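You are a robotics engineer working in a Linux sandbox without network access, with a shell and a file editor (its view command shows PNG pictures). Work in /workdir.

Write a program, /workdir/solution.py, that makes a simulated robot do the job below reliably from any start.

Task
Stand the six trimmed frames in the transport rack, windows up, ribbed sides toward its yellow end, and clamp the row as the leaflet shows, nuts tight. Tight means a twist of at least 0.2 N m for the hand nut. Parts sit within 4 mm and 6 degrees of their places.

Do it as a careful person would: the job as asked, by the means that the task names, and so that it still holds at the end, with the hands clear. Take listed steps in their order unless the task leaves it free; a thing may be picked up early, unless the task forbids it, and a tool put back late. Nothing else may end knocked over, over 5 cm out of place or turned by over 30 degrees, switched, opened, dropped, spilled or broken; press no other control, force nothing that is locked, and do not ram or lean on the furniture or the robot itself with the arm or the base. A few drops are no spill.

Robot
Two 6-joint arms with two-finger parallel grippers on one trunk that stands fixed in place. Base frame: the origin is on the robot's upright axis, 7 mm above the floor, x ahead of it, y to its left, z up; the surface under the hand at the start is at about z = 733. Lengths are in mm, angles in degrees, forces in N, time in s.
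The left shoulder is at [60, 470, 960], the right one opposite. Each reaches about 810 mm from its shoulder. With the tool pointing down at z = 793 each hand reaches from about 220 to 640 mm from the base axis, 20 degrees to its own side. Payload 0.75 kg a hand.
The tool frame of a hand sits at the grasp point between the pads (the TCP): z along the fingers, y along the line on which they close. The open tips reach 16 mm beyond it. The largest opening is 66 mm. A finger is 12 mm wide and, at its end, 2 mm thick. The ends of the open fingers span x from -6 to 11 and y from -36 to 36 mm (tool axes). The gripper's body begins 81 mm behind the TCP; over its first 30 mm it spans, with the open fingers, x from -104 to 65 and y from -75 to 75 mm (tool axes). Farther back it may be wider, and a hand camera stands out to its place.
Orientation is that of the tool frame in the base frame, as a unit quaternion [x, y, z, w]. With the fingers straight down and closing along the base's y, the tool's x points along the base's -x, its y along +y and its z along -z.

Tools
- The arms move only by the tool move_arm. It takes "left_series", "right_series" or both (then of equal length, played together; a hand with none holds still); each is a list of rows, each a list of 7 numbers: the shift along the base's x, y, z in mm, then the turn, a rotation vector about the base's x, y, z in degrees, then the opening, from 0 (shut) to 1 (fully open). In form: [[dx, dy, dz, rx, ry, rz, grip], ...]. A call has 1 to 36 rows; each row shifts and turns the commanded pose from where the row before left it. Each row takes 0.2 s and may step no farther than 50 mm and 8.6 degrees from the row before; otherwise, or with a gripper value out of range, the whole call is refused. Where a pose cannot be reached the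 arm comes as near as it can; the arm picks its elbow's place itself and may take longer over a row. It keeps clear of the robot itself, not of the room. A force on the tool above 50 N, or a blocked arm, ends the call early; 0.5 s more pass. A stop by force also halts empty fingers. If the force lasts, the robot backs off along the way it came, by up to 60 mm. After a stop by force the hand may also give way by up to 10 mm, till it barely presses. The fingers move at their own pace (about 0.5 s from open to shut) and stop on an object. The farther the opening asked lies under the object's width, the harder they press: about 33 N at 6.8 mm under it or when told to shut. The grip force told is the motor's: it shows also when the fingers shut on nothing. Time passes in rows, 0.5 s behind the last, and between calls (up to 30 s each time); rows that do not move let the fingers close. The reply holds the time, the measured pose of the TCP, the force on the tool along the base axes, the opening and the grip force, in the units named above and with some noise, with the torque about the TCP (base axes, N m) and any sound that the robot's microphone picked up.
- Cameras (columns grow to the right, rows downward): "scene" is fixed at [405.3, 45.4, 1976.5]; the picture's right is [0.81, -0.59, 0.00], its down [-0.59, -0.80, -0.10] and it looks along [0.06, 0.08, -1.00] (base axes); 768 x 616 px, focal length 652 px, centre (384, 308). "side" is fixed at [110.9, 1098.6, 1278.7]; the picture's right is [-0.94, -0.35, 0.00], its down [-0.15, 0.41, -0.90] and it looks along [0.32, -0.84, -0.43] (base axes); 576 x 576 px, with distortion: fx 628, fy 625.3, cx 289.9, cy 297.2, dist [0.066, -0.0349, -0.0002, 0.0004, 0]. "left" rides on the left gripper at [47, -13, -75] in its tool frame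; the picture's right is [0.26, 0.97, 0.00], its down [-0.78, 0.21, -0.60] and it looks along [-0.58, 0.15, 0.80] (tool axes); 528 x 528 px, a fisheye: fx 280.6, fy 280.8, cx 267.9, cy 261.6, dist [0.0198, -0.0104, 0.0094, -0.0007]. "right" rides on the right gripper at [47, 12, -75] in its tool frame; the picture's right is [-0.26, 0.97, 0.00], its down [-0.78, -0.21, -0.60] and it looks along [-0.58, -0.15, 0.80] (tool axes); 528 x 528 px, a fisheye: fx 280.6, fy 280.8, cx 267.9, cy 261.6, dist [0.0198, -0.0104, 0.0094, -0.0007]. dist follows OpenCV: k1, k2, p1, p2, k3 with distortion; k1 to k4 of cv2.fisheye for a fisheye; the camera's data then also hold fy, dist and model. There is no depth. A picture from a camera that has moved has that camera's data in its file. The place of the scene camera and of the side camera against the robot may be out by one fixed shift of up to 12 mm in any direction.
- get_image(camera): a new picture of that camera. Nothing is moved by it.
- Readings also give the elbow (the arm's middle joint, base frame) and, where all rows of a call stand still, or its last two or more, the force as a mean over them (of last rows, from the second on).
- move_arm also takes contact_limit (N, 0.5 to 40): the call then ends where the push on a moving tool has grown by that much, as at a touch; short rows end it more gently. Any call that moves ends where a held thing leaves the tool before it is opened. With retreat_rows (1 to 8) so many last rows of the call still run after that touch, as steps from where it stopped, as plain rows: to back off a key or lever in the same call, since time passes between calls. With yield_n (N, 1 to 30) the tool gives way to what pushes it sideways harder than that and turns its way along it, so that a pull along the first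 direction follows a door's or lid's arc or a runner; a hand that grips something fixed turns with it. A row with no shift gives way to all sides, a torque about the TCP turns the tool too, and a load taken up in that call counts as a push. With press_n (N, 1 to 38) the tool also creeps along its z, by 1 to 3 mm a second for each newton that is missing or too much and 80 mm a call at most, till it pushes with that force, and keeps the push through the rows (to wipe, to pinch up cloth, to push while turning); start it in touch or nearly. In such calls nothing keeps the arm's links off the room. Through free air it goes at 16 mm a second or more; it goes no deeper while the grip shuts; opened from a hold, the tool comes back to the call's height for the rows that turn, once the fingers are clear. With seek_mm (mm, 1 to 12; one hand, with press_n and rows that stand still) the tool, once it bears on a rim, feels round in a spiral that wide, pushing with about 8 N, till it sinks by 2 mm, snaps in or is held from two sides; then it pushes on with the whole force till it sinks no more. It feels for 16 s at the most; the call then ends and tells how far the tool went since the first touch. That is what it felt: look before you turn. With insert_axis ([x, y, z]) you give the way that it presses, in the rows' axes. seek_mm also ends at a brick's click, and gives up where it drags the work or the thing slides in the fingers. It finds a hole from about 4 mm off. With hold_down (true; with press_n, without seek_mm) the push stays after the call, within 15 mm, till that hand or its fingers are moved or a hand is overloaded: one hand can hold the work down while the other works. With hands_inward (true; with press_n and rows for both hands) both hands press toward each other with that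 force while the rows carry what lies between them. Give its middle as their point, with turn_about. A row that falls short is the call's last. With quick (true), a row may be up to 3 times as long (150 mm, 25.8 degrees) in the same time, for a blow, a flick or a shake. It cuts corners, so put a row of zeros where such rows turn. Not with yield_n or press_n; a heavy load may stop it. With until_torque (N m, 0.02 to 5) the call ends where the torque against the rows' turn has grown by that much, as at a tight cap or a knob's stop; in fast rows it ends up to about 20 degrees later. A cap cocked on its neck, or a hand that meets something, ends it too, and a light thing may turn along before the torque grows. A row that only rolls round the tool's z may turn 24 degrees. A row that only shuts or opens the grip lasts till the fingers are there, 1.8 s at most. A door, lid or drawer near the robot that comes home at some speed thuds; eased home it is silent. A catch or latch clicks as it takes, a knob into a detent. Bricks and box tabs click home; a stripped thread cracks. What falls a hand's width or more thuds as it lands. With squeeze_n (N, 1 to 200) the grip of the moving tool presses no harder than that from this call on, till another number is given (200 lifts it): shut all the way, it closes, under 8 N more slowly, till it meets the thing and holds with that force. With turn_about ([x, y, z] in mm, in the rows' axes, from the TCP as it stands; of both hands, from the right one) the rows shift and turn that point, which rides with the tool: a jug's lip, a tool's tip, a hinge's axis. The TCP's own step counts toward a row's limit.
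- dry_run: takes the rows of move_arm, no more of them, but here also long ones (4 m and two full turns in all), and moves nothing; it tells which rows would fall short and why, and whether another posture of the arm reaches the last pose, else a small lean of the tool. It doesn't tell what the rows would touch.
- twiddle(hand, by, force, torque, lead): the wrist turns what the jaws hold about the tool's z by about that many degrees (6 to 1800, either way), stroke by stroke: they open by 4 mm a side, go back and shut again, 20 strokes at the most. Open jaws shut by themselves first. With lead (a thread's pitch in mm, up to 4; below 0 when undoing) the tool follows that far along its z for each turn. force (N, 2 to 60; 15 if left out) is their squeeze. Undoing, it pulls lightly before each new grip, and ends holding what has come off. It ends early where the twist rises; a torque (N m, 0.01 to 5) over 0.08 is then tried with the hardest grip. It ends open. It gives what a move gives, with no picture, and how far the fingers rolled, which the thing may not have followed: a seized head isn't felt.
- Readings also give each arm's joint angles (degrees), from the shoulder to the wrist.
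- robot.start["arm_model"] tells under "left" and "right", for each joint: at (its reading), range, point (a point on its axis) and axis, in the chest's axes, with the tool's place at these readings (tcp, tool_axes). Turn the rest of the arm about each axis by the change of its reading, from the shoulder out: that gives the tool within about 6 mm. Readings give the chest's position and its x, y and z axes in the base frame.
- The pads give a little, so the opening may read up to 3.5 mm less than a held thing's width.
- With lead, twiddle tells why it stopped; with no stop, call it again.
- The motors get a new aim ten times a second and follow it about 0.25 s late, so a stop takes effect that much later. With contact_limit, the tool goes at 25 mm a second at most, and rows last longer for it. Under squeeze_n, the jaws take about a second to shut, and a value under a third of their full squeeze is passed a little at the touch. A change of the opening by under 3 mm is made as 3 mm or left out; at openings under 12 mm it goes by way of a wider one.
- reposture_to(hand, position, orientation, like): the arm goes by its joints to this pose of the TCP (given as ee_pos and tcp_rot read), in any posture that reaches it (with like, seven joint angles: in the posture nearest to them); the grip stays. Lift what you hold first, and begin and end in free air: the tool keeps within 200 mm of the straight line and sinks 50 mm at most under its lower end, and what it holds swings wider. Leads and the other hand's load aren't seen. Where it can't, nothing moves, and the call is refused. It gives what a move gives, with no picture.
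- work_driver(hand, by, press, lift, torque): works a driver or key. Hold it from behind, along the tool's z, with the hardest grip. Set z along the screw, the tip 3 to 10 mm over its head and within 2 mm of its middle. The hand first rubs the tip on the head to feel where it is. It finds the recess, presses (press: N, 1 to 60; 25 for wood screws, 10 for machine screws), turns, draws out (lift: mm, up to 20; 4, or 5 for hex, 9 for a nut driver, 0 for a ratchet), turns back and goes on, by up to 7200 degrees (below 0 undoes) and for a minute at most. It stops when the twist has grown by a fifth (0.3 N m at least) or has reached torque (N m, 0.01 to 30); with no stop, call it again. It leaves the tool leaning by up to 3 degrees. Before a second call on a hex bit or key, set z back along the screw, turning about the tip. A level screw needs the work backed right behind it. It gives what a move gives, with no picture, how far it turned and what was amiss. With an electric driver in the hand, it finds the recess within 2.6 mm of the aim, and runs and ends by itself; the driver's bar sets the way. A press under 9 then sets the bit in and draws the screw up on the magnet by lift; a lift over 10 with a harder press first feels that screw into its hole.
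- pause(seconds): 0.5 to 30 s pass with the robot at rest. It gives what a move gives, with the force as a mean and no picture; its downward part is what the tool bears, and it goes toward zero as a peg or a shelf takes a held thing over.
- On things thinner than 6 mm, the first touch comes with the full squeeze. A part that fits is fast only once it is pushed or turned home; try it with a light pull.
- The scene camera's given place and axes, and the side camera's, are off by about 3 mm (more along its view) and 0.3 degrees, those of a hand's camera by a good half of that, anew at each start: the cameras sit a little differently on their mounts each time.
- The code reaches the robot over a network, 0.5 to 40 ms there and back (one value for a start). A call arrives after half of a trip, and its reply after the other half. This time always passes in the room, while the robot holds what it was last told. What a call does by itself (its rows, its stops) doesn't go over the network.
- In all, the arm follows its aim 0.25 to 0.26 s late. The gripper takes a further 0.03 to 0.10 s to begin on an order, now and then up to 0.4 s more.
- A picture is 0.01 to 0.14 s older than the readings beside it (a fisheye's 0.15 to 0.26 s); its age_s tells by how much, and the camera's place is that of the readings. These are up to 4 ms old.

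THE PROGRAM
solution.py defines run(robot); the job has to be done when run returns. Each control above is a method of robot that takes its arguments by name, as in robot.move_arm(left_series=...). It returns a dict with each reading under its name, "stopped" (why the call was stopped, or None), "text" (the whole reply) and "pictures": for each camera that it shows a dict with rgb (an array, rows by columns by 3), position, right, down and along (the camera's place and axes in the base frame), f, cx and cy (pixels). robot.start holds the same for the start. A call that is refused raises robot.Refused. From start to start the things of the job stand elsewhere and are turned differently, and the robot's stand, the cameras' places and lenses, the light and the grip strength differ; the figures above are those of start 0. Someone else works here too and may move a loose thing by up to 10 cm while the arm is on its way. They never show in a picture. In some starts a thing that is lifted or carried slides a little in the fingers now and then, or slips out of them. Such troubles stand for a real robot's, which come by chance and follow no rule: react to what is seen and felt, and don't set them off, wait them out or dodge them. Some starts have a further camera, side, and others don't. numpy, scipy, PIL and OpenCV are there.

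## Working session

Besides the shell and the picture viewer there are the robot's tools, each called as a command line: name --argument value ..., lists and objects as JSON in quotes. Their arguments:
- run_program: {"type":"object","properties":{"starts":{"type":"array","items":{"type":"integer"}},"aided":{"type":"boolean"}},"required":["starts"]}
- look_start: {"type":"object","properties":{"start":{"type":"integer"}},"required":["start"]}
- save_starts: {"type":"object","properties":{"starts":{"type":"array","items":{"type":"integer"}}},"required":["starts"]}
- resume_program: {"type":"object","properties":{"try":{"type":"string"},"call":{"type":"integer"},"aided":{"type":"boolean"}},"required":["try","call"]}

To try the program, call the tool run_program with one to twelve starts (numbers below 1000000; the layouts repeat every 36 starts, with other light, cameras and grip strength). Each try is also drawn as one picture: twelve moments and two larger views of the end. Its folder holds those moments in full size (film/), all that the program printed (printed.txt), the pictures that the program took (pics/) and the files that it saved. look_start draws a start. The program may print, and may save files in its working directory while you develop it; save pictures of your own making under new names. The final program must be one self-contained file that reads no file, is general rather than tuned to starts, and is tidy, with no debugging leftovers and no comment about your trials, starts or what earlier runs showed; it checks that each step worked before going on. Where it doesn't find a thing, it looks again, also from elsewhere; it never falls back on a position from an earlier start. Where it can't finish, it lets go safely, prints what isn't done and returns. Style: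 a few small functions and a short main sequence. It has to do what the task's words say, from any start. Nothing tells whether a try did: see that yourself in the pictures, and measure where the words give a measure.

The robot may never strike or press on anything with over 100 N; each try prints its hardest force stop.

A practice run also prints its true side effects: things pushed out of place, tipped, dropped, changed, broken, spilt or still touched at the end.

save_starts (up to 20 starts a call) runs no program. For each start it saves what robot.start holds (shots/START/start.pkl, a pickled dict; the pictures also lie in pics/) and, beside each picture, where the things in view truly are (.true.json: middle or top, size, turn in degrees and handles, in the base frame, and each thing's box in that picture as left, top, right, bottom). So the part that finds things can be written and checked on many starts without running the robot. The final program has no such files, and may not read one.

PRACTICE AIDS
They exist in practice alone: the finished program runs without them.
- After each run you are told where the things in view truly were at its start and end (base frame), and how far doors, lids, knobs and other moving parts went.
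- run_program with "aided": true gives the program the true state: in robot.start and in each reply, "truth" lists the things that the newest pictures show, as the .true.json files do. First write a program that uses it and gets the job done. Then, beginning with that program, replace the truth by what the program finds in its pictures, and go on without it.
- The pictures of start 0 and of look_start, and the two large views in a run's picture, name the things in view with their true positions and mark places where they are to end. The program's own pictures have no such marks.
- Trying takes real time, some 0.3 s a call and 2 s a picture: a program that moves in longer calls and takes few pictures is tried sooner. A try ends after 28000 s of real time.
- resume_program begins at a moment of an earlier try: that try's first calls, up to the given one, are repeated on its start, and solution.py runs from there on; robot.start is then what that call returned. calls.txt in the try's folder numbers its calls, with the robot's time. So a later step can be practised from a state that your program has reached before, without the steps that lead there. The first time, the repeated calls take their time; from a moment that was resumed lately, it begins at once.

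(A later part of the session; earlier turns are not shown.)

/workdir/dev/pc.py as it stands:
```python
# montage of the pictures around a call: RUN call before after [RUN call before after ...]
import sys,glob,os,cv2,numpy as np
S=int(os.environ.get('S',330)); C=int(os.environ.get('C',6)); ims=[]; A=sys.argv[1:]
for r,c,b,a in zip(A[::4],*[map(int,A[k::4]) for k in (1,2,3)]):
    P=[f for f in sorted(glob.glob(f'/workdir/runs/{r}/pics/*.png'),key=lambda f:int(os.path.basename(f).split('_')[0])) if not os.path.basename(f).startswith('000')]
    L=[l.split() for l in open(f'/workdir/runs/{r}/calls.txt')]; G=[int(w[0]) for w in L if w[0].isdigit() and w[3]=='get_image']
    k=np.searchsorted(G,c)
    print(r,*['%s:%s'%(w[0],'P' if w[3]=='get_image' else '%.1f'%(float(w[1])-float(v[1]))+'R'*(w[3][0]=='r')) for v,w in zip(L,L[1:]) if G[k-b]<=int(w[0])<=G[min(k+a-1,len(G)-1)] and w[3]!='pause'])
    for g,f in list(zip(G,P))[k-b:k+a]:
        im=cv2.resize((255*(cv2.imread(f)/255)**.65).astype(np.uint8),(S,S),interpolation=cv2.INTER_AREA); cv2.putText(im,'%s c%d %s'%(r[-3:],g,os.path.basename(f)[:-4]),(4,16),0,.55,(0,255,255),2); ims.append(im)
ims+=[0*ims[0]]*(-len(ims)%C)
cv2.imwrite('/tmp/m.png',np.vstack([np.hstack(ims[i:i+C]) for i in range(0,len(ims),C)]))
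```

run_program --starts '[557,558,559,560,561,562,563,564,565,566,567,568]'

```text
start 557: the program ran to its end; ended at 3497 s after 1857 calls; force stops 0; side effects: none; picture: runs/062_start557/film.png
truly, at the start (base frame, mm): transport rack middle [561.0, 67.0, 843.0], turned -97.0 degrees; trimmed frame middle [498.0, 311.0, 823.0], turned 5.0 degrees; trimmed frame middle [575.0, 373.0, 823.0], turned -179.0 degrees; trimmed frame middle [568.0, 446.0, 823.0], turned -2.0 degrees; trimmed frame middle [566.0, 537.0, 823.0], turned -172.0 degrees; trimmed frame middle [386.0, -390.0, 766.0], turned -108.0 degrees; trimmed frame middle [672.0, -322.0, 766.0], turned -46.0 degrees; foam pad middle [375.0, 180.0, 793.0], turned 1.0 degrees; spacer tube middle [301.0, 459.0, 836.0], turned -79.0 degrees; foam pad middle [398.0, -108.0, 793.0], turned 4.0 degrees; spacer tube middle [312.0, 400.0, 836.0], turned -79.0 degrees; hold-down bar middle [313.0, -12.0, 756.0], turned 88.0 degrees; hand nut middle [322.0, 243.0, 756.0], turned 85.0 degrees; hand nut middle [334.0, 555.0, 756.0], turned -99.0 degrees; red knob middle [394.0, 915.0, 758.0], turned -89.0 degrees; white cog middle [504.0, 923.0, 758.0], turned -89.0 degrees
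truly, at the end (base frame, mm): transport rack middle [537.0, 65.0, 843.0], turned -97.0 degrees; trimmed frame middle [543.0, 169.0, 836.0], turned -7.0 degrees; trimmed frame middle [538.0, 128.0, 836.0], turned -7.0 degrees; trimmed frame middle [533.0, 87.0, 836.0], turned -7.0 degrees; trimmed frame middle [528.0, 44.0, 836.0], turned -7.0 degrees; trimmed frame middle [518.0, -37.0, 836.0], turned -7.0 degrees; trimmed frame middle [523.0, 4.0, 836.0], turned -7.0 degrees; foam pad middle [555.0, 202.0, 806.0], turned 83.0 degrees; spacer tube middle [515.0, -102.0, 839.0], turned -70.0 degrees; foam pad middle [521.0, -72.0, 806.0], turned -97.0 degrees; spacer tube middle [557.0, 232.0, 839.0], turned -84.0 degrees; hold-down bar middle [537.0, 65.0, 919.0], turned 83.0 degrees; hand nut middle [557.0, 232.0, 935.0], turned 68.0 degrees; hand nut middle [516.0, -102.0, 935.0], turned 126.0 degrees; spacer block middle [510.0, -780.0, 774.0], turned -89.0 degrees; peg board middle [307.0, 430.0, 768.0], turned -79.0 degrees
Trouble: a frame is not where it should be
The row is clamped.

start 558: the program ran to its end; ended at 3072 s after 1589 calls; force stops 0; side effects: none; picture: runs/062_start558/film.png
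truly, at the start (base frame, mm): transport rack middle [483.0, -93.0, 834.0], turned -101.0 degrees; trimmed frame middle [589.0, 147.0, 814.0], turned -9.0 degrees; trimmed frame middle [548.0, 222.0, 814.0], turned 169.0 degrees; trimmed frame middle [584.0, 302.0, 814.0], turned -14.0 degrees; trimmed frame middle [684.0, 380.0, 814.0], turned 149.0 degrees; trimmed frame middle [316.0, -364.0, 757.0], turned -5.0 degrees; trimmed frame middle [576.0, -501.0, 757.0], turned -22.0 degrees; foam pad middle [389.0, 92.0, 784.0], turned -12.0 degrees; spacer tube middle [413.0, 370.0, 827.0], turned -119.0 degrees; foam pad middle [343.0, -107.0, 784.0], turned -14.0 degrees; spacer tube middle [384.0, 317.0, 827.0], turned -119.0 degrees; hold-down bar middle [310.0, 68.0, 747.0], turned 83.0 degrees; hand nut middle [518.0, 465.0, 747.0], turned 174.0 degrees; hand nut middle [653.0, 68.0, 747.0], turned 145.0 degrees; red knob middle [563.0, 780.0, 749.0], turned -101.0 degrees; leaflet middle [767.0, -134.0, 872.0], turned -103.0 degrees
truly, at the end (base frame, mm): transport rack middle [483.0, -91.0, 834.0], turned -102.0 degrees; trimmed frame middle [498.0, 13.0, 827.0], turned -12.0 degrees; trimmed frame middle [489.0, -28.0, 827.0], turned -12.0 degrees; trimmed frame middle [481.0, -69.0, 827.0], turned -12.0 degrees; trimmed frame middle [473.0, -111.0, 827.0], turned -12.0 degrees; trimmed frame middle [464.0, -151.0, 827.0], turned -12.0 degrees; trimmed frame middle [456.0, -193.0, 827.0], turned -12.0 degrees; foam pad middle [511.0, 45.0, 797.0], turned 78.0 degrees; spacer tube middle [449.0, -256.0, 830.0], turned 159.0 degrees; foam pad middle [455.0, -227.0, 797.0], turned -101.0 degrees; spacer tube middle [518.0, 73.0, 830.0], turned -114.0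 degrees; hold-down bar middle [484.0, -92.0, 910.0], turned 78.0 degrees; hand nut middle [518.0, 73.0, 926.0], turned 12.0 degrees; hand nut middle [449.0, -256.0, 926.0], turned 144.0 degrees; spacer block middle [310.0, -901.0, 765.0], turned -101.0 degrees
The row is clamped.

start 559: the program ran to its end; ended at 3234 s after 1713 calls; force stops 0; side effects: none; picture: runs/062_start559/film.png
truly, at the start (base frame, mm): transport rack middle [563.0, -15.0, 828.0], turned -72.0 degrees; trimmed frame middle [454.0, 205.0, 808.0], turned 18.0 degrees; trimmed frame middle [441.0, 272.0, 808.0], turned -167.0 degrees; trimmed frame middle [419.0, 331.0, 808.0], turned 12.0 degrees; trimmed frame middle [455.0, 423.0, 808.0], turned -173.0 degrees; trimmed frame middle [481.0, -390.0, 751.0], turned -52.0 degrees; trimmed frame middle [702.0, -364.0, 751.0], turned 96.0 degrees; foam pad middle [398.0, 35.0, 778.0], turned 10.0 degrees; spacer tube middle [217.0, 316.0, 821.0], turned -83.0 degrees; foam pad middle [410.0, -170.0, 778.0], turned 4.0 degrees; spacer tube middle [224.0, 257.0, 821.0], turned -83.0 degrees; hold-down bar middle [310.0, -53.0, 741.0], turned -80.0 degrees; hand nut middle [246.0, 411.0, 741.0], turned 2.0 degrees; hand nut middle [280.0, 172.0, 741.0], turned 131.0 degrees; peg board middle [221.0, 286.0, 753.0], turned -83.0 degrees; leaflet middle [789.0, 73.0, 866.0], turned -77.0 degrees
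truly, at the end (base frame, mm): transport rack middle [551.0, -17.0, 828.0], turned -72.0 degrees; trimmed frame middle [513.0, 81.0, 821.0], turned 18.0 degrees; trimmed frame middle [527.0, 40.0, 821.0], turned 18.0 degrees; trimmed frame middle [539.0, 1.0, 821.0], turned 18.0 degrees; trimmed frame middle [552.0, -39.0, 821.0], turned 18.0 degrees; trimmed frame middle [578.0, -119.0, 821.0], turned 18.0 degrees; trimmed frame middle [565.0, -79.0, 821.0], turned 18.0 degrees; foam pad middle [510.0, 115.0, 791.0], turned 107.0 degrees; spacer tube middle [602.0, -177.0, 824.0], turned -120.0 degrees; foam pad middle [595.0, -149.0, 791.0], turned -72.0 degrees; spacer tube middle [499.0, 143.0, 824.0], turned -72.0 degrees; hold-down bar middle [552.0, -17.0, 905.0], turned -72.0 degrees; hand nut middle [603.0, -177.0, 921.0], turned -164.0 degrees; hand nut middle [500.0, 143.0, 921.0], turned -142.0 degrees; red knob middle [203.0, 765.0, 743.0], turned -76.0 degrees; white cog middle [309.0, 797.0, 743.0], turned 104.0 degrees
truly, parts that move: brown sample box inner wall turns from 90 (shut) to 0 (open) degrees: -0 at the start, -0 to -0 on the way, -0 at the end
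Trouble: a nut is not where it should be
The row is clamped.

start 560: the program ran to its end; ended at 2737 s after 1449 calls; force stops 0; side effects: none; picture: runs/062_start560/film.png
truly, at the start (base frame, mm): transport rack middle [490.0, 141.0, 826.0], turned -86.0 degrees; trimmed frame middle [441.0, 387.0, 806.0], turned 6.0 degrees; trimmed frame middle [529.0, 456.0, 806.0], turned 180.0 degrees; trimmed frame middle [449.0, 525.0, 806.0], turned 0.0 degrees; trimmed frame middle [489.0, 626.0, 806.0], turned 177.0 degrees; trimmed frame middle [410.0, -218.0, 749.0], turned -87.0 degrees; trimmed frame middle [642.0, -192.0, 749.0], turned -150.0 degrees; foam pad middle [346.0, 247.0, 776.0], turned 0.0 degrees; spacer tube middle [271.0, 550.0, 820.0], turned -93.0 degrees; foam pad middle [351.0, 45.0, 776.0], turned 4.0 degrees; spacer tube middle [268.0, 490.0, 820.0], turned -93.0 degrees; hold-down bar middle [288.0, 150.0, 739.0], turned -88.0 degrees; hand nut middle [306.0, 387.0, 739.0], turned -51.0 degrees; hand nut middle [616.0, 332.0, 739.0], turned -126.0 degrees; peg board middle [270.0, 520.0, 751.0], turned -93.0 degrees
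truly, at the end (base frame, mm): transport rack middle [488.0, 143.0, 826.0], turned -86.0 degrees; trimmed frame middle [476.0, 247.0, 819.0], turned 4.0 degrees; trimmed frame middle [479.0, 205.0, 819.0], turned 4.0 degrees; trimmed frame middle [481.0, 163.0, 819.0], turned 4.0 degrees; trimmed frame middle [484.0, 121.0, 819.0], turned 4.0 degrees; trimmed frame middle [488.0, 39.0, 819.0], turned 4.0 degrees; trimmed frame middle [487.0, 79.0, 819.0], turned 4.0 degrees; foam pad middle [481.0, 282.0, 789.0], turned 93.0 degrees; spacer tube middle [500.0, -25.0, 823.0], turned 127.0 degrees; foam pad middle [498.0, 4.0, 789.0], turned -86.0 degrees; spacer tube middle [478.0, 310.0, 823.0], turned -131.0 degrees; hold-down bar middle [489.0, 142.0, 903.0], turned -86.0 degrees; hand nut middle [477.0, 310.0, 919.0], turned -40.0 degrees; hand nut middle [499.0, -25.0, 919.0], turned 19.0 degrees; peg board middle [269.0, 518.0, 751.0], turned -93.0 degrees; spacer block middle [516.0, -703.0, 757.0], turned -86.0 degrees
The row is clamped.

start 561: the program ran to its end; ended at 3089 s after 1584 calls; force stops 0; side effects: none; picture: runs/062_start561/film.png
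truly, at the start (base frame, mm): transport rack middle [569.0, -18.0, 845.0], turned -89.0 degrees; trimmed frame middle [573.0, 225.0, 825.0], turned -1.0 degrees; trimmed frame middle [634.0, 306.0, 825.0], turned 169.0 degrees; trimmed frame middle [589.0, 375.0, 825.0], turned -8.0 degrees; trimmed frame middle [717.0, 438.0, 825.0], turned -174.0 degrees; trimmed frame middle [357.0, -328.0, 768.0], turned -98.0 degrees; trimmed frame middle [593.0, -401.0, 768.0], turned -6.0 degrees; foam pad middle [417.0, 146.0, 795.0], turned -10.0 degrees; spacer tube middle [433.0, 355.0, 838.0], turned -96.0 degrees; foam pad middle [400.0, -79.0, 795.0], turned -7.0 degrees; spacer tube middle [427.0, 295.0, 838.0], turned -96.0 degrees; hold-down bar middle [344.0, 26.0, 758.0], turned -94.0 degrees; hand nut middle [354.0, 318.0, 758.0], turned 16.0 degrees; hand nut middle [498.0, 443.0, 758.0], turned 122.0 degrees; peg board middle [430.0, 325.0, 770.0], turned -96.0 degrees
truly, at the end (base frame, mm): transport rack middle [542.0, -25.0, 845.0], turned -93.0 degrees; trimmed frame middle [542.0, 81.0, 838.0], turned -4.0 degrees; trimmed frame middle [539.0, 39.0, 838.0], turned -3.0 degrees; trimmed frame middle [537.0, -3.0, 838.0], turned -4.0 degrees; trimmed frame middle [533.0, -45.0, 838.0], turned -4.0 degrees; trimmed frame middle [530.0, -129.0, 838.0], turned -4.0 degrees; trimmed frame middle [531.0, -87.0, 838.0], turned -3.0 degrees; foam pad middle [552.0, 113.0, 808.0], turned -93.0 degrees; spacer tube middle [532.0, -192.0, 841.0], turned -99.0 degrees; foam pad middle [535.0, -163.0, 808.0], turned -93.0 degrees; spacer tube middle [552.0, 143.0, 841.0], turned -62.0 degrees; hold-down bar middle [542.0, -25.0, 921.0], turned -94.0 degrees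; hand nut middle [552.0, 143.0, 937.0], turned -82.0 degrees; hand nut middle [532.0, -192.0, 937.0], turned 15.0 degrees; spacer block middle [409.0, -834.0, 776.0], turned -97.0 degrees
The row is clamped.

start 562: the program ran to its end; ended at 2979 s after 1556 calls; force stops 0; side effects: none; picture: runs/062_start562/film.png
truly, at the start (base frame, mm): transport rack middle [550.0, -13.0, 838.0], turned -78.0 degrees; trimmed frame middle [456.0, 202.0, 818.0], turned 8.0 degrees; trimmed frame middle [475.0, 272.0, 818.0], turned -168.0 degrees; trimmed frame middle [436.0, 338.0, 818.0], turned 12.0 degrees; trimmed frame middle [489.0, 450.0, 818.0], turned -145.0 degrees; trimmed frame middle [479.0, -457.0, 761.0], turned -59.0 degrees; trimmed frame middle [693.0, -325.0, 761.0], turned 91.0 degrees; foam pad middle [364.0, 40.0, 788.0], turned 7.0 degrees; spacer tube middle [267.0, 380.0, 832.0], turned -91.0 degrees; foam pad middle [434.0, -205.0, 788.0], turned 2.0 degrees; spacer tube middle [266.0, 320.0, 832.0], turned -91.0 degrees; hold-down bar middle [319.0, -86.0, 751.0], turned -82.0 degrees; hand nut middle [284.0, 187.0, 751.0], turned -1.0 degrees; hand nut middle [246.0, 243.0, 751.0], turned 77.0 degrees; peg board middle [267.0, 350.0, 763.0], turned -91.0 degrees
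truly, at the end (base frame, mm): transport rack middle [543.0, -15.0, 838.0], turned -79.0 degrees; trimmed frame middle [517.0, 86.0, 831.0], turned 11.0 degrees; trimmed frame middle [525.0, 45.0, 831.0], turned 11.0 degrees; trimmed frame middle [532.0, 5.0, 831.0], turned 11.0 degrees; trimmed frame middle [540.0, -36.0, 831.0], turned 11.0 degrees; trimmed frame middle [557.0, -119.0, 831.0], turned 11.0 degrees; trimmed frame middle [549.0, -77.0, 831.0], turned 11.0 degrees; foam pad middle [518.0, 121.0, 801.0], turned 101.0 degrees; spacer tube middle [575.0, -180.0, 835.0], turned -131.0 degrees; foam pad middle [570.0, -152.0, 801.0], turned -79.0 degrees; spacer tube middle [511.0, 150.0, 835.0], turned -82.0 degrees; hold-down bar middle [543.0, -15.0, 915.0], turned -79.0 degrees; hand nut middle [511.0, 150.0, 931.0], turned -11.0 degrees; hand nut middle [575.0, -180.0, 931.0], turned -3.0 degrees; red knob middle [228.0, 777.0, 753.0], turned -77.0 degrees; white cog middle [334.0, 808.0, 753.0], turned -77.0 degrees
The row is clamped.

start 563: the program ran to its end; ended at 3317 s after 1749 calls; force stops 0; side effects: none; picture: runs/062_start563/film.png
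truly, at the start (base frame, mm): transport rack middle [540.0, -116.0, 826.0], turned -99.0 degrees; trimmed frame middle [561.0, 137.0, 806.0], turned -10.0 degrees; trimmed frame middle [595.0, 203.0, 806.0], turned 160.0 degrees; trimmed frame middle [590.0, 275.0, 806.0], turned -13.0 degrees; trimmed frame middle [576.0, 344.0, 806.0], turned 169.0 degrees; trimmed frame middle [295.0, -419.0, 749.0], turned -94.0 degrees; trimmed frame middle [517.0, -514.0, 749.0], turned 76.0 degrees; foam pad middle [380.0, 38.0, 776.0], turned -17.0 degrees; spacer tube middle [392.0, 329.0, 819.0], turned -104.0 degrees; foam pad middle [364.0, -175.0, 776.0], turned 1.0 degrees; spacer tube middle [377.0, 271.0, 819.0], turned -104.0 degrees; hold-down bar middle [310.0, -8.0, 739.0], turned -103.0 degrees; hand nut middle [622.0, 438.0, 739.0], turned -138.0 degrees; hand nut middle [424.0, 167.0, 739.0], turned -113.0 degrees; red knob middle [600.0, 766.0, 741.0], turned -103.0 degrees; brown sample box left front ear middle [579.0, 951.0, 732.0], turned to -0.0 degrees (shut 90.0, open 0.0)
truly, at the end (base frame, mm): transport rack middle [540.0, -116.0, 826.0], turned -101.0 degrees; trimmed frame middle [553.0, -12.0, 819.0], turned -11.0 degrees; trimmed frame middle [545.0, -53.0, 819.0], turned -11.0 degrees; trimmed frame middle [536.0, -95.0, 819.0], turned -11.0 degrees; trimmed frame middle [530.0, -136.0, 819.0], turned -11.0 degrees; trimmed frame middle [514.0, -218.0, 819.0], turned -11.0 degrees; trimmed frame middle [522.0, -177.0, 819.0], turned -11.0 degrees; foam pad middle [566.0, 20.0, 789.0], turned 79.0 degrees; spacer tube middle [509.0, -281.0, 822.0], turned 87.0 degrees; foam pad middle [515.0, -252.0, 789.0], turned -101.0 degrees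; spacer tube middle [572.0, 49.0, 822.0], turned 148.0 degrees; hold-down bar middle [540.0, -117.0, 902.0], turned -101.0 degrees; hand nut middle [508.0, -281.0, 918.0], turned 103.0 degrees; hand nut middle [572.0, 49.0, 918.0], turned 111.0 degrees; spacer block middle [286.0, -904.0, 757.0], turned -103.0 degrees
truly, parts that move: brown sample box left front ear turns from 90 (shut) to 0 (open) degrees: -0 at the start, -0 to -0 on the way, -0 at the end
Trouble: stopped in row 8 (right hand): the held thing left the tool; the commanded pose is now the measured one
The row is clamped.

start 564: the program ran to its end; ended at 3328 s after 1779 calls; force stops 0; side effects: none; picture: runs/062_start564/film.png
truly, at the start (base frame, mm): transport rack middle [608.0, -192.0, 827.0], turned -83.0 degrees; trimmed frame middle [567.0, 62.0, 807.0], turned 3.0 degrees; trimmed frame middle [518.0, 136.0, 807.0], turned -162.0 degrees; trimmed frame middle [558.0, 217.0, 807.0], turned 8.0 degrees; trimmed frame middle [501.0, 277.0, 807.0], turned -179.0 degrees; trimmed frame middle [448.0, -549.0, 750.0], turned -75.0 degrees; trimmed frame middle [640.0, -512.0, 750.0], turned 87.0 degrees; foam pad middle [408.0, -83.0, 777.0], turned 2.0 degrees; spacer tube middle [344.0, 191.0, 820.0], turned -113.0 degrees; foam pad middle [451.0, -296.0, 777.0], turned 3.0 degrees; spacer tube middle [321.0, 136.0, 820.0], turned -113.0 degrees; hold-down bar middle [353.0, -185.0, 740.0], turned -89.0 degrees; hand nut middle [531.0, 383.0, 740.0], turned 86.0 degrees; hand nut middle [465.0, 367.0, 740.0], turned 44.0 degrees; peg board middle [333.0, 163.0, 752.0], turned -113.0 degrees
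truly, at the end (base frame, mm): transport rack middle [584.0, -182.0, 827.0], turned -84.0 degrees; trimmed frame middle [566.0, -79.0, 820.0], turned 6.0 degrees; trimmed frame middle [571.0, -121.0, 820.0], turned 6.0 degrees; trimmed frame middle [575.0, -163.0, 820.0], turned 6.0 degrees; trimmed frame middle [580.0, -204.0, 820.0], turned 6.0 degrees; trimmed frame middle [589.0, -288.0, 820.0], turned 6.0 degrees; trimmed frame middle [585.0, -246.0, 820.0], turned 6.0 degrees; foam pad middle [570.0, -44.0, 790.0], turned -84.0 degrees; spacer tube middle [602.0, -349.0, 823.0], turned 177.0 degrees; foam pad middle [600.0, -319.0, 790.0], turned -83.0 degrees; spacer tube middle [565.0, -15.0, 823.0], turned 170.0 degrees; hold-down bar middle [584.0, -181.0, 903.0], turned -84.0 degrees; hand nut middle [603.0, -349.0, 919.0], turned -72.0 degrees; hand nut middle [566.0, -15.0, 919.0], turned 82.0 degrees; red knob middle [358.0, 676.0, 742.0], turned -84.0 degrees; white cog middle [467.0, 693.0, 742.0], turned 96.0 degrees
truly, parts that move: brown sample box left front ear turns from 90 (shut) to 0 (open) degrees: -0 at the start, -0 to -0 on the way, -0 at the end; brown sample box inner wall turns from 90 (shut) to 0 (open) degrees: -0 at the start, -0 to -0 on the way, -0 at the end
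The row is clamped.

start 565: the program ran to its end; ended at 3416 s after 1770 calls; force stops 0; side effects: none; picture: runs/062_start565/film.png
truly, at the start (base frame, mm): transport rack middle [545.0, 20.0, 840.0], turned -83.0 degrees; trimmed frame middle [519.0, 261.0, 820.0], turned -5.0 degrees; trimmed frame middle [511.0, 353.0, 820.0], turned -173.0 degrees; trimmed frame middle [502.0, 415.0, 820.0], turned 8.0 degrees; trimmed frame middle [467.0, 493.0, 820.0], turned 178.0 degrees; trimmed frame middle [430.0, -364.0, 763.0], turned 93.0 degrees; trimmed frame middle [727.0, -298.0, 763.0], turned -102.0 degrees; foam pad middle [388.0, 103.0, 790.0], turned 2.0 degrees; spacer tube middle [327.0, 400.0, 833.0], turned -81.0 degrees; foam pad middle [393.0, -89.0, 790.0], turned 6.0 degrees; spacer tube middle [336.0, 341.0, 833.0], turned -81.0 degrees; hold-down bar middle [316.0, 49.0, 753.0], turned -91.0 degrees; hand nut middle [274.0, 270.0, 753.0], turned 43.0 degrees; hand nut middle [261.0, 544.0, 753.0], turned -146.0 degrees; peg board middle [331.0, 370.0, 765.0], turned -81.0 degrees
truly, at the end (base frame, mm): transport rack middle [543.0, 20.0, 840.0], turned -82.0 degrees; trimmed frame middle [521.0, 122.0, 833.0], turned 8.0 degrees; trimmed frame middle [528.0, 82.0, 833.0], turned 8.0 degrees; trimmed frame middle [534.0, 39.0, 833.0], turned 8.0 degrees; trimmed frame middle [540.0, -1.0, 833.0], turned 8.0 degrees; trimmed frame middle [552.0, -85.0, 833.0], turned 8.0 degrees; trimmed frame middle [546.0, -43.0, 833.0], turned 9.0 degrees; foam pad middle [523.0, 157.0, 803.0], turned 98.0 degrees; spacer tube middle [566.0, -146.0, 836.0], turned -156.0 degrees; foam pad middle [563.0, -117.0, 803.0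], turned -82.0 degrees; spacer tube middle [519.0, 186.0, 836.0], turned -101.0 degrees; hold-down bar middle [543.0, 19.0, 916.0], turned -82.0 degrees; hand nut middle [519.0, 186.0, 932.0], turned 15.0 degrees; hand nut middle [567.0, -146.0, 932.0], turned 51.0 degrees; red knob middle [332.0, 868.0, 755.0], turned -84.0 degrees
Trouble: a frame is not where it should be
The row is clamped.

start 566: the program ran to its end; ended at 3325 s after 1744 calls; force stops 0; side effects: none; picture: runs/062_start566/film.png
truly, at the start (base frame, mm): transport rack middle [616.0, 55.0, 837.0], turned -98.0 degrees; trimmed frame middle [606.0, 311.0, 817.0], turned 5.0 degrees; trimmed frame middle [631.0, 383.0, 817.0], turned -180.0 degrees; trimmed frame middle [613.0, 450.0, 817.0], turned -2.0 degrees; trimmed frame middle [698.0, 531.0, 817.0], turned -171.0 degrees; trimmed frame middle [394.0, -240.0, 760.0], turned -95.0 degrees; trimmed frame middle [629.0, -289.0, 760.0], turned 83.0 degrees; foam pad middle [483.0, 179.0, 787.0], turned -3.0 degrees; spacer tube middle [450.0, 489.0, 831.0], turned -87.0 degrees; foam pad middle [433.0, -32.0, 787.0], turned -2.0 degrees; spacer tube middle [454.0, 429.0, 831.0], turned -87.0 degrees; hold-down bar middle [362.0, 107.0, 750.0], turned -92.0 degrees; hand nut middle [401.0, 347.0, 750.0], turned -161.0 degrees; hand nut middle [506.0, 591.0, 750.0], turned 169.0 degrees; red knob middle [544.0, 932.0, 752.0], turned -95.0 degrees; peg board middle [452.0, 459.0, 762.0], turned -87.0 degrees
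truly, at the end (base frame, mm): transport rack middle [601.0, 60.0, 837.0], turned -101.0 degrees; trimmed frame middle [611.0, 164.0, 830.0], turned -11.0 degrees; trimmed frame middle [604.0, 123.0, 830.0], turned -11.0 degrees; trimmed frame middle [597.0, 81.0, 830.0], turned -11.0 degrees; trimmed frame middle [588.0, 40.0, 830.0], turned -11.0 degrees; trimmed frame middle [573.0, -40.0, 830.0], turned -11.0 degrees; trimmed frame middle [581.0, 0.0, 830.0], turned -11.0 degrees; foam pad middle [624.0, 196.0, 800.0], turned 79.0 degrees; spacer tube middle [570.0, -105.0, 834.0], turned 56.0 degrees; foam pad middle [574.0, -75.0, 800.0], turned -101.0 degrees; spacer tube middle [631.0, 225.0, 834.0], turned -134.0 degrees; hold-down bar middle [601.0, 61.0, 914.0], turned -100.0 degrees; hand nut middle [631.0, 225.0, 930.0], turned -178.0 degrees; hand nut middle [570.0, -105.0, 930.0], turned 96.0 degrees; spacer block middle [481.0, -766.0, 768.0], turned -95.0 degrees
The row is clamped.

start 567: the program ran to its end; ended at 3501 s after 1725 calls; force stops 0; side effects: none; picture: runs/062_start567/film.png
truly, at the start (base frame, mm): transport rack middle [489.0, 10.0, 832.0], turned -78.0 degrees; trimmed frame middle [478.0, 252.0, 813.0], turned 10.0 degrees; trimmed frame middle [461.0, 307.0, 813.0], turned -167.0 degrees; trimmed frame middle [464.0, 392.0, 813.0], turned 4.0 degrees; trimmed frame middle [512.0, 506.0, 813.0], turned -144.0 degrees; trimmed frame middle [457.0, -330.0, 756.0], turned -76.0 degrees; trimmed frame middle [735.0, -241.0, 756.0], turned -166.0 degrees; foam pad middle [346.0, 91.0, 783.0], turned 11.0 degrees; spacer tube middle [254.0, 290.0, 826.0], turned -55.0 degrees; foam pad middle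 [387.0, -115.0, 783.0], turned 11.0 degrees; spacer tube middle [288.0, 241.0, 826.0], turned -55.0 degrees; hold-down bar middle [320.0, -35.0, 746.0], turned -77.0 degrees; hand nut middle [278.0, 421.0, 746.0], turned 14.0 degrees; hand nut middle [222.0, 437.0, 746.0], turned 118.0 degrees; peg board middle [271.0, 266.0, 758.0], turned -55.0 degrees
truly, at the end (base frame, mm): transport rack middle [489.0, 10.0, 832.0], turned -78.0 degrees; trimmed frame middle [463.0, 111.0, 826.0], turned 12.0 degrees; trimmed frame middle [472.0, 69.0, 826.0], turned 12.0 degrees; trimmed frame middle [480.0, 28.0, 826.0], turned 12.0 degrees; trimmed frame middle [488.0, -13.0, 826.0], turned 12.0 degrees; trimmed frame middle [495.0, -54.0, 826.0], turned 12.0 degrees; trimmed frame middle [504.0, -94.0, 826.0], turned 12.0 degrees; foam pad middle [296.0, 81.0, 764.0], turned -24.0 degrees; spacer tube middle [254.0, 290.0, 826.0], turned -55.0 degrees; foam pad middle [462.0, 146.0, 796.0], turned 101.0 degrees; spacer tube middle [288.0, 241.0, 826.0], turned -55.0 degrees; hold-down bar middle [320.0, -35.0, 746.0], turned -77.0 degrees; hand nut middle [278.0, 421.0, 746.0], turned 14.0 degrees; hand nut middle [222.0, 437.0, 746.0], turned 118.0 degrees; red knob middle [239.0, 834.0, 748.0], turned -79.0 degrees; white cog middle [345.0, 860.0, 748.0], turned -79.0 degrees
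Trouble: a pad is not where it should be
Trouble: a pad is not where it should be
Trouble: a pad is not where it should be
Trouble: a pad is not where it should be
Trouble: no pad can be taken to its place as it lies
Trouble: a tube is not to be seen
Trouble: a pad is not where it should be
Trouble: a pad is not where it should be
Trouble: a pad is not where it should be
Trouble: a pad is not where it should be
Not done: a pad is not in place, a tube is not in place, a tube is not in place, a bar is not in place, a nut is not in place, a nut is not in place, the nuts are not tight.

start 568: the program ran to its end; ended at 4097 s after 2181 calls; force stops 0; side effects: none; picture: runs/062_start568/film.png
truly, at the start (base frame, mm): transport rack middle [545.0, -41.0, 840.0], turned -90.0 degrees; trimmed frame middle [524.0, 215.0, 820.0], turned -4.0 degrees; trimmed frame middle [560.0, 282.0, 820.0], turned 170.0 degrees; trimmed frame middle [556.0, 354.0, 820.0], turned -6.0 degrees; trimmed frame middle [552.0, 449.0, 820.0], turned -162.0 degrees; trimmed frame middle [383.0, -409.0, 763.0], turned -96.0 degrees; trimmed frame middle [676.0, -408.0, 763.0], turned 155.0 degrees; foam pad middle [386.0, 102.0, 790.0], turned -18.0 degrees; spacer tube middle [355.0, 446.0, 833.0], turned -73.0 degrees; foam pad middle [373.0, -168.0, 790.0], turned -18.0 degrees; spacer tube middle [373.0, 388.0, 833.0], turned -73.0 degrees; hold-down bar middle [297.0, -40.0, 753.0], turned -92.0 degrees; hand nut middle [352.0, 251.0, 753.0], turned -11.0 degrees; hand nut middle [418.0, 284.0, 753.0], turned -122.0 degrees; peg board middle [364.0, 417.0, 765.0], turned -73.0 degrees
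truly, at the end (base frame, mm): transport rack middle [541.0, -42.0, 840.0], turned -90.0 degrees; trimmed frame middle [536.0, 62.0, 833.0], turned 0.0 degrees; trimmed frame middle [534.0, 21.0, 833.0], turned 0.0 degrees; trimmed frame middle [535.0, -21.0, 833.0], turned 0.0 degrees; trimmed frame middle [535.0, -62.0, 833.0], turned 0.0 degrees; trimmed frame middle [535.0, -147.0, 833.0], turned 0.0 degrees; trimmed frame middle [535.0, -104.0, 833.0], turned 0.0 degrees; foam pad middle [543.0, 96.0, 803.0], turned 90.0 degrees; spacer tube middle [541.0, -209.0, 836.0], turned -72.0 degrees; foam pad middle [541.0, -180.0, 803.0], turned -90.0 degrees; spacer tube middle [543.0, 126.0, 836.0], turned -97.0 degrees; hold-down bar middle [542.0, -41.0, 917.0], turned -90.0 degrees; hand nut middle [540.0, -210.0, 933.0], turned -76.0 degrees; hand nut middle [542.0, 126.0, 932.0], turned 158.0 degrees; spacer block middle [434.0, -866.0, 771.0], turned -94.0 degrees
Trouble: a frame is not where it should be
Trouble: a frame is not where it should be
Trouble: a frame is not where it should be
Trouble: a frame is not where it should be
Trouble: a frame is not where it should be
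Trouble: stopped in row 4 (right hand): the held thing left the tool; the commanded pose is now the measured one
The row is clamped.
```

View /workdir/runs/062_start567/film.png

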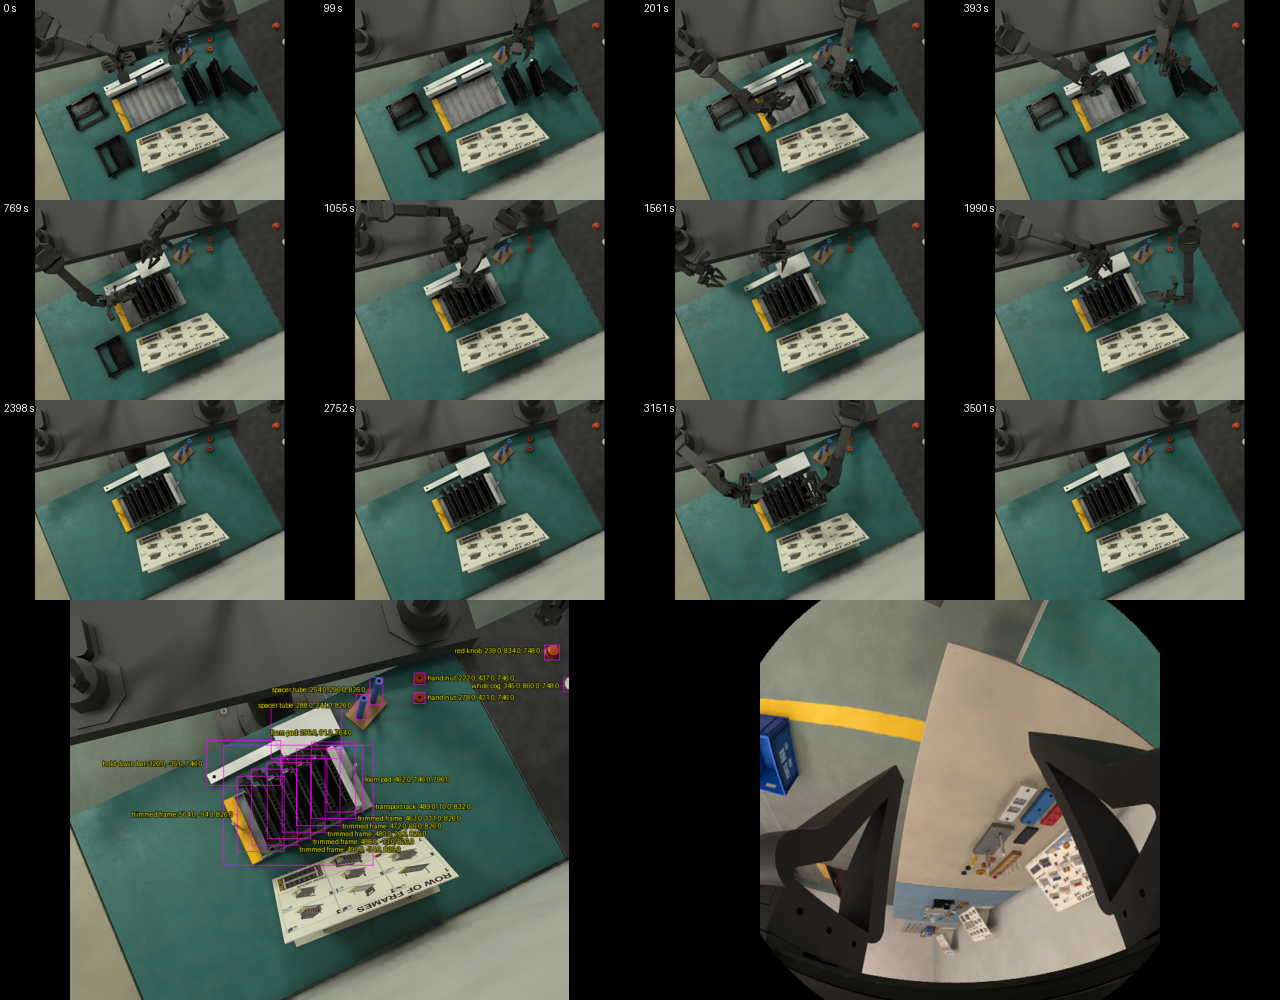

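```bash
cd /workdir; cat > dev/sc.py <<'E'
# calls at which the scene pictures were taken, and a montage of them
import sys,glob,os,cv2,numpy as np
S=int(os.environ.get('S',480)); C=int(os.environ.get('C',4)); ims=[]
for r in sys.argv[1:]:
    P=[f for f in sorted(glob.glob(f'/workdir/runs/{r}/pics/*.png'),key=lambda f:int(os.path.basename(f).split('_')[0])) if not os.path.basename(f).startswith('000')]
    G=[(int(w[0]),w[1]) for w in (l.split() for l in open(f'/workdir/runs/{r}/calls.txt')) if w[0].isdigit() and w[3]=='get_image']
    L=[(g,f) for g,f in zip(G,P) if 'scene' in f]; print(r,[g for g,f in L])
    for g,f in L[:int(os.environ.get('N',99))]:
        im=cv2.resize((255*(cv2.imread(f)/255)**.7).astype(np.uint8),(S,S*4//5),interpolation=cv2.INTER_AREA); cv2.putText(im,'%s c%d'%(r[-3:],g[0]),(4,16),0,.55,(0,255,255),2); ims.append(im)
ims+=[0*ims[0]]*(-len(ims)%C)
cv2.imwrite('/tmp/m.png',np.vstack([np.hstack(ims[i:i+C]) for i in range(0,len(ims),C)]))
E
N=6 S=640 C=3 python3 dev/sc.py 062_start567
```

```text
062_start567 [(5, '9.5'), (672, '1394.3'), (799, '1648.8'), (920, '1890.2'), (1052, '2156.7'), (1166, '2398.0'), (1221, '2486.8'), (1349, '2751.7'), (1469, '2992.0'), (1601, '3249.4')]
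```

View /tmp/m.png

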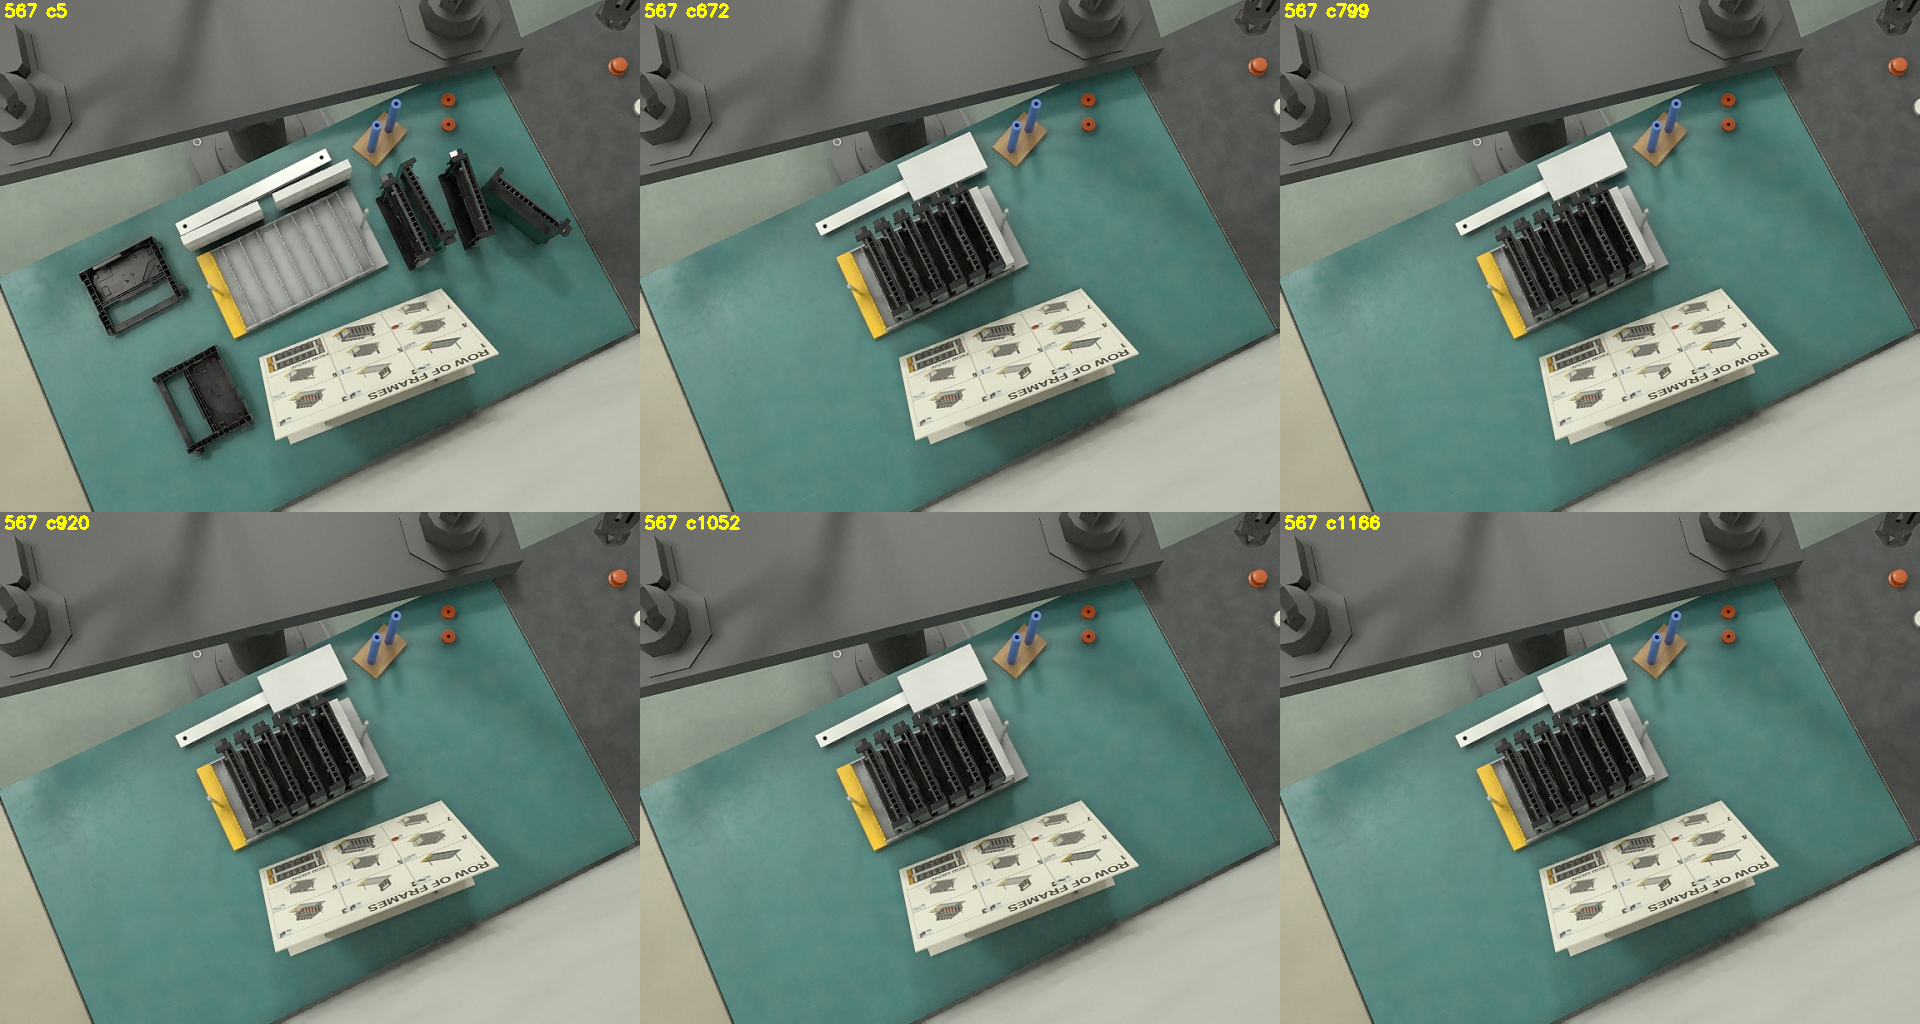

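```bash
cd /workdir; awk '$2>195 && $2<400 && $4=="get_image"' runs/062_start567/calls.txt | awk '{printf "%s:%s ", $1,$2}'; echo; S=320 C=6 python3 dev/pc.py 062_start567 100 3 21
```

```text
115:198.1 119:206.1 127:225.1 133:234.2 141:261.6 145:269.3 147:270.4 152:291.6 156:299.7 158:300.8 172:329.3 177:338.8 179:339.9 199:373.5 203:381.8 206:388.9 209:394.2 
062_start567 81:P 82:2.6 83:3.0 84:1.9 86:P 88:P 89:4.2 90:1.2 91:1.1 92:1.1 93:1.2 94:1.1 95:1.7 96:1.6 97:1.5 98:1.2 99:2.9 100:1.2 101:1.9 102:2.5 103:2.6 104:1.3 105:1.5 107:P 108:3.1 109:3.3 110:1.4 112:P 113:6.1 115:P 116:3.3 117:3.6 119:P 120:5.4 121:1.9 122:4.9 123:1.2 124:2.7 125:1.8 127:P 128:1.9 129:1.7 130:1.5 131:3.0 133:P 134:5.8 135:4.4 136:7.8 137:0.7 138:2.2 139:5.4 141:P 142:4.9 143:1.7 145:P 147:P 148:11.5 149:2.5 150:6.1 152:P 153:2.8 154:4.2 156:P 158:P 159:4.2 160:1.2 161:1.1 162:1.1 163:1.2 164:1.7 165:6.1 166:1.4 167:1.7 168:2.8 169:3.2 170:1.7 172:P 173:2.8 174:3.9 175:1.8 177:P 179:P 180:4.1 181:1.2 182:1.1 183:1.1 184:1.2 185:1.1 186:1.7 187:1.4 188:1.5 189:1.1 190:1.2 191:1.7 192:1.2 193:1.7 194:2.2 195:3.8 196:3.7 197:1.5 199:P 200:5.7 201:1.6 203:P 204:6.0 206:P 207:4.2 209:P 210:4.3 211:1.6 212:5.1 213:1.4 214:2.3 216:P 217:2.3 218:3.0 219:1.5 220:3.0 222:P
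```

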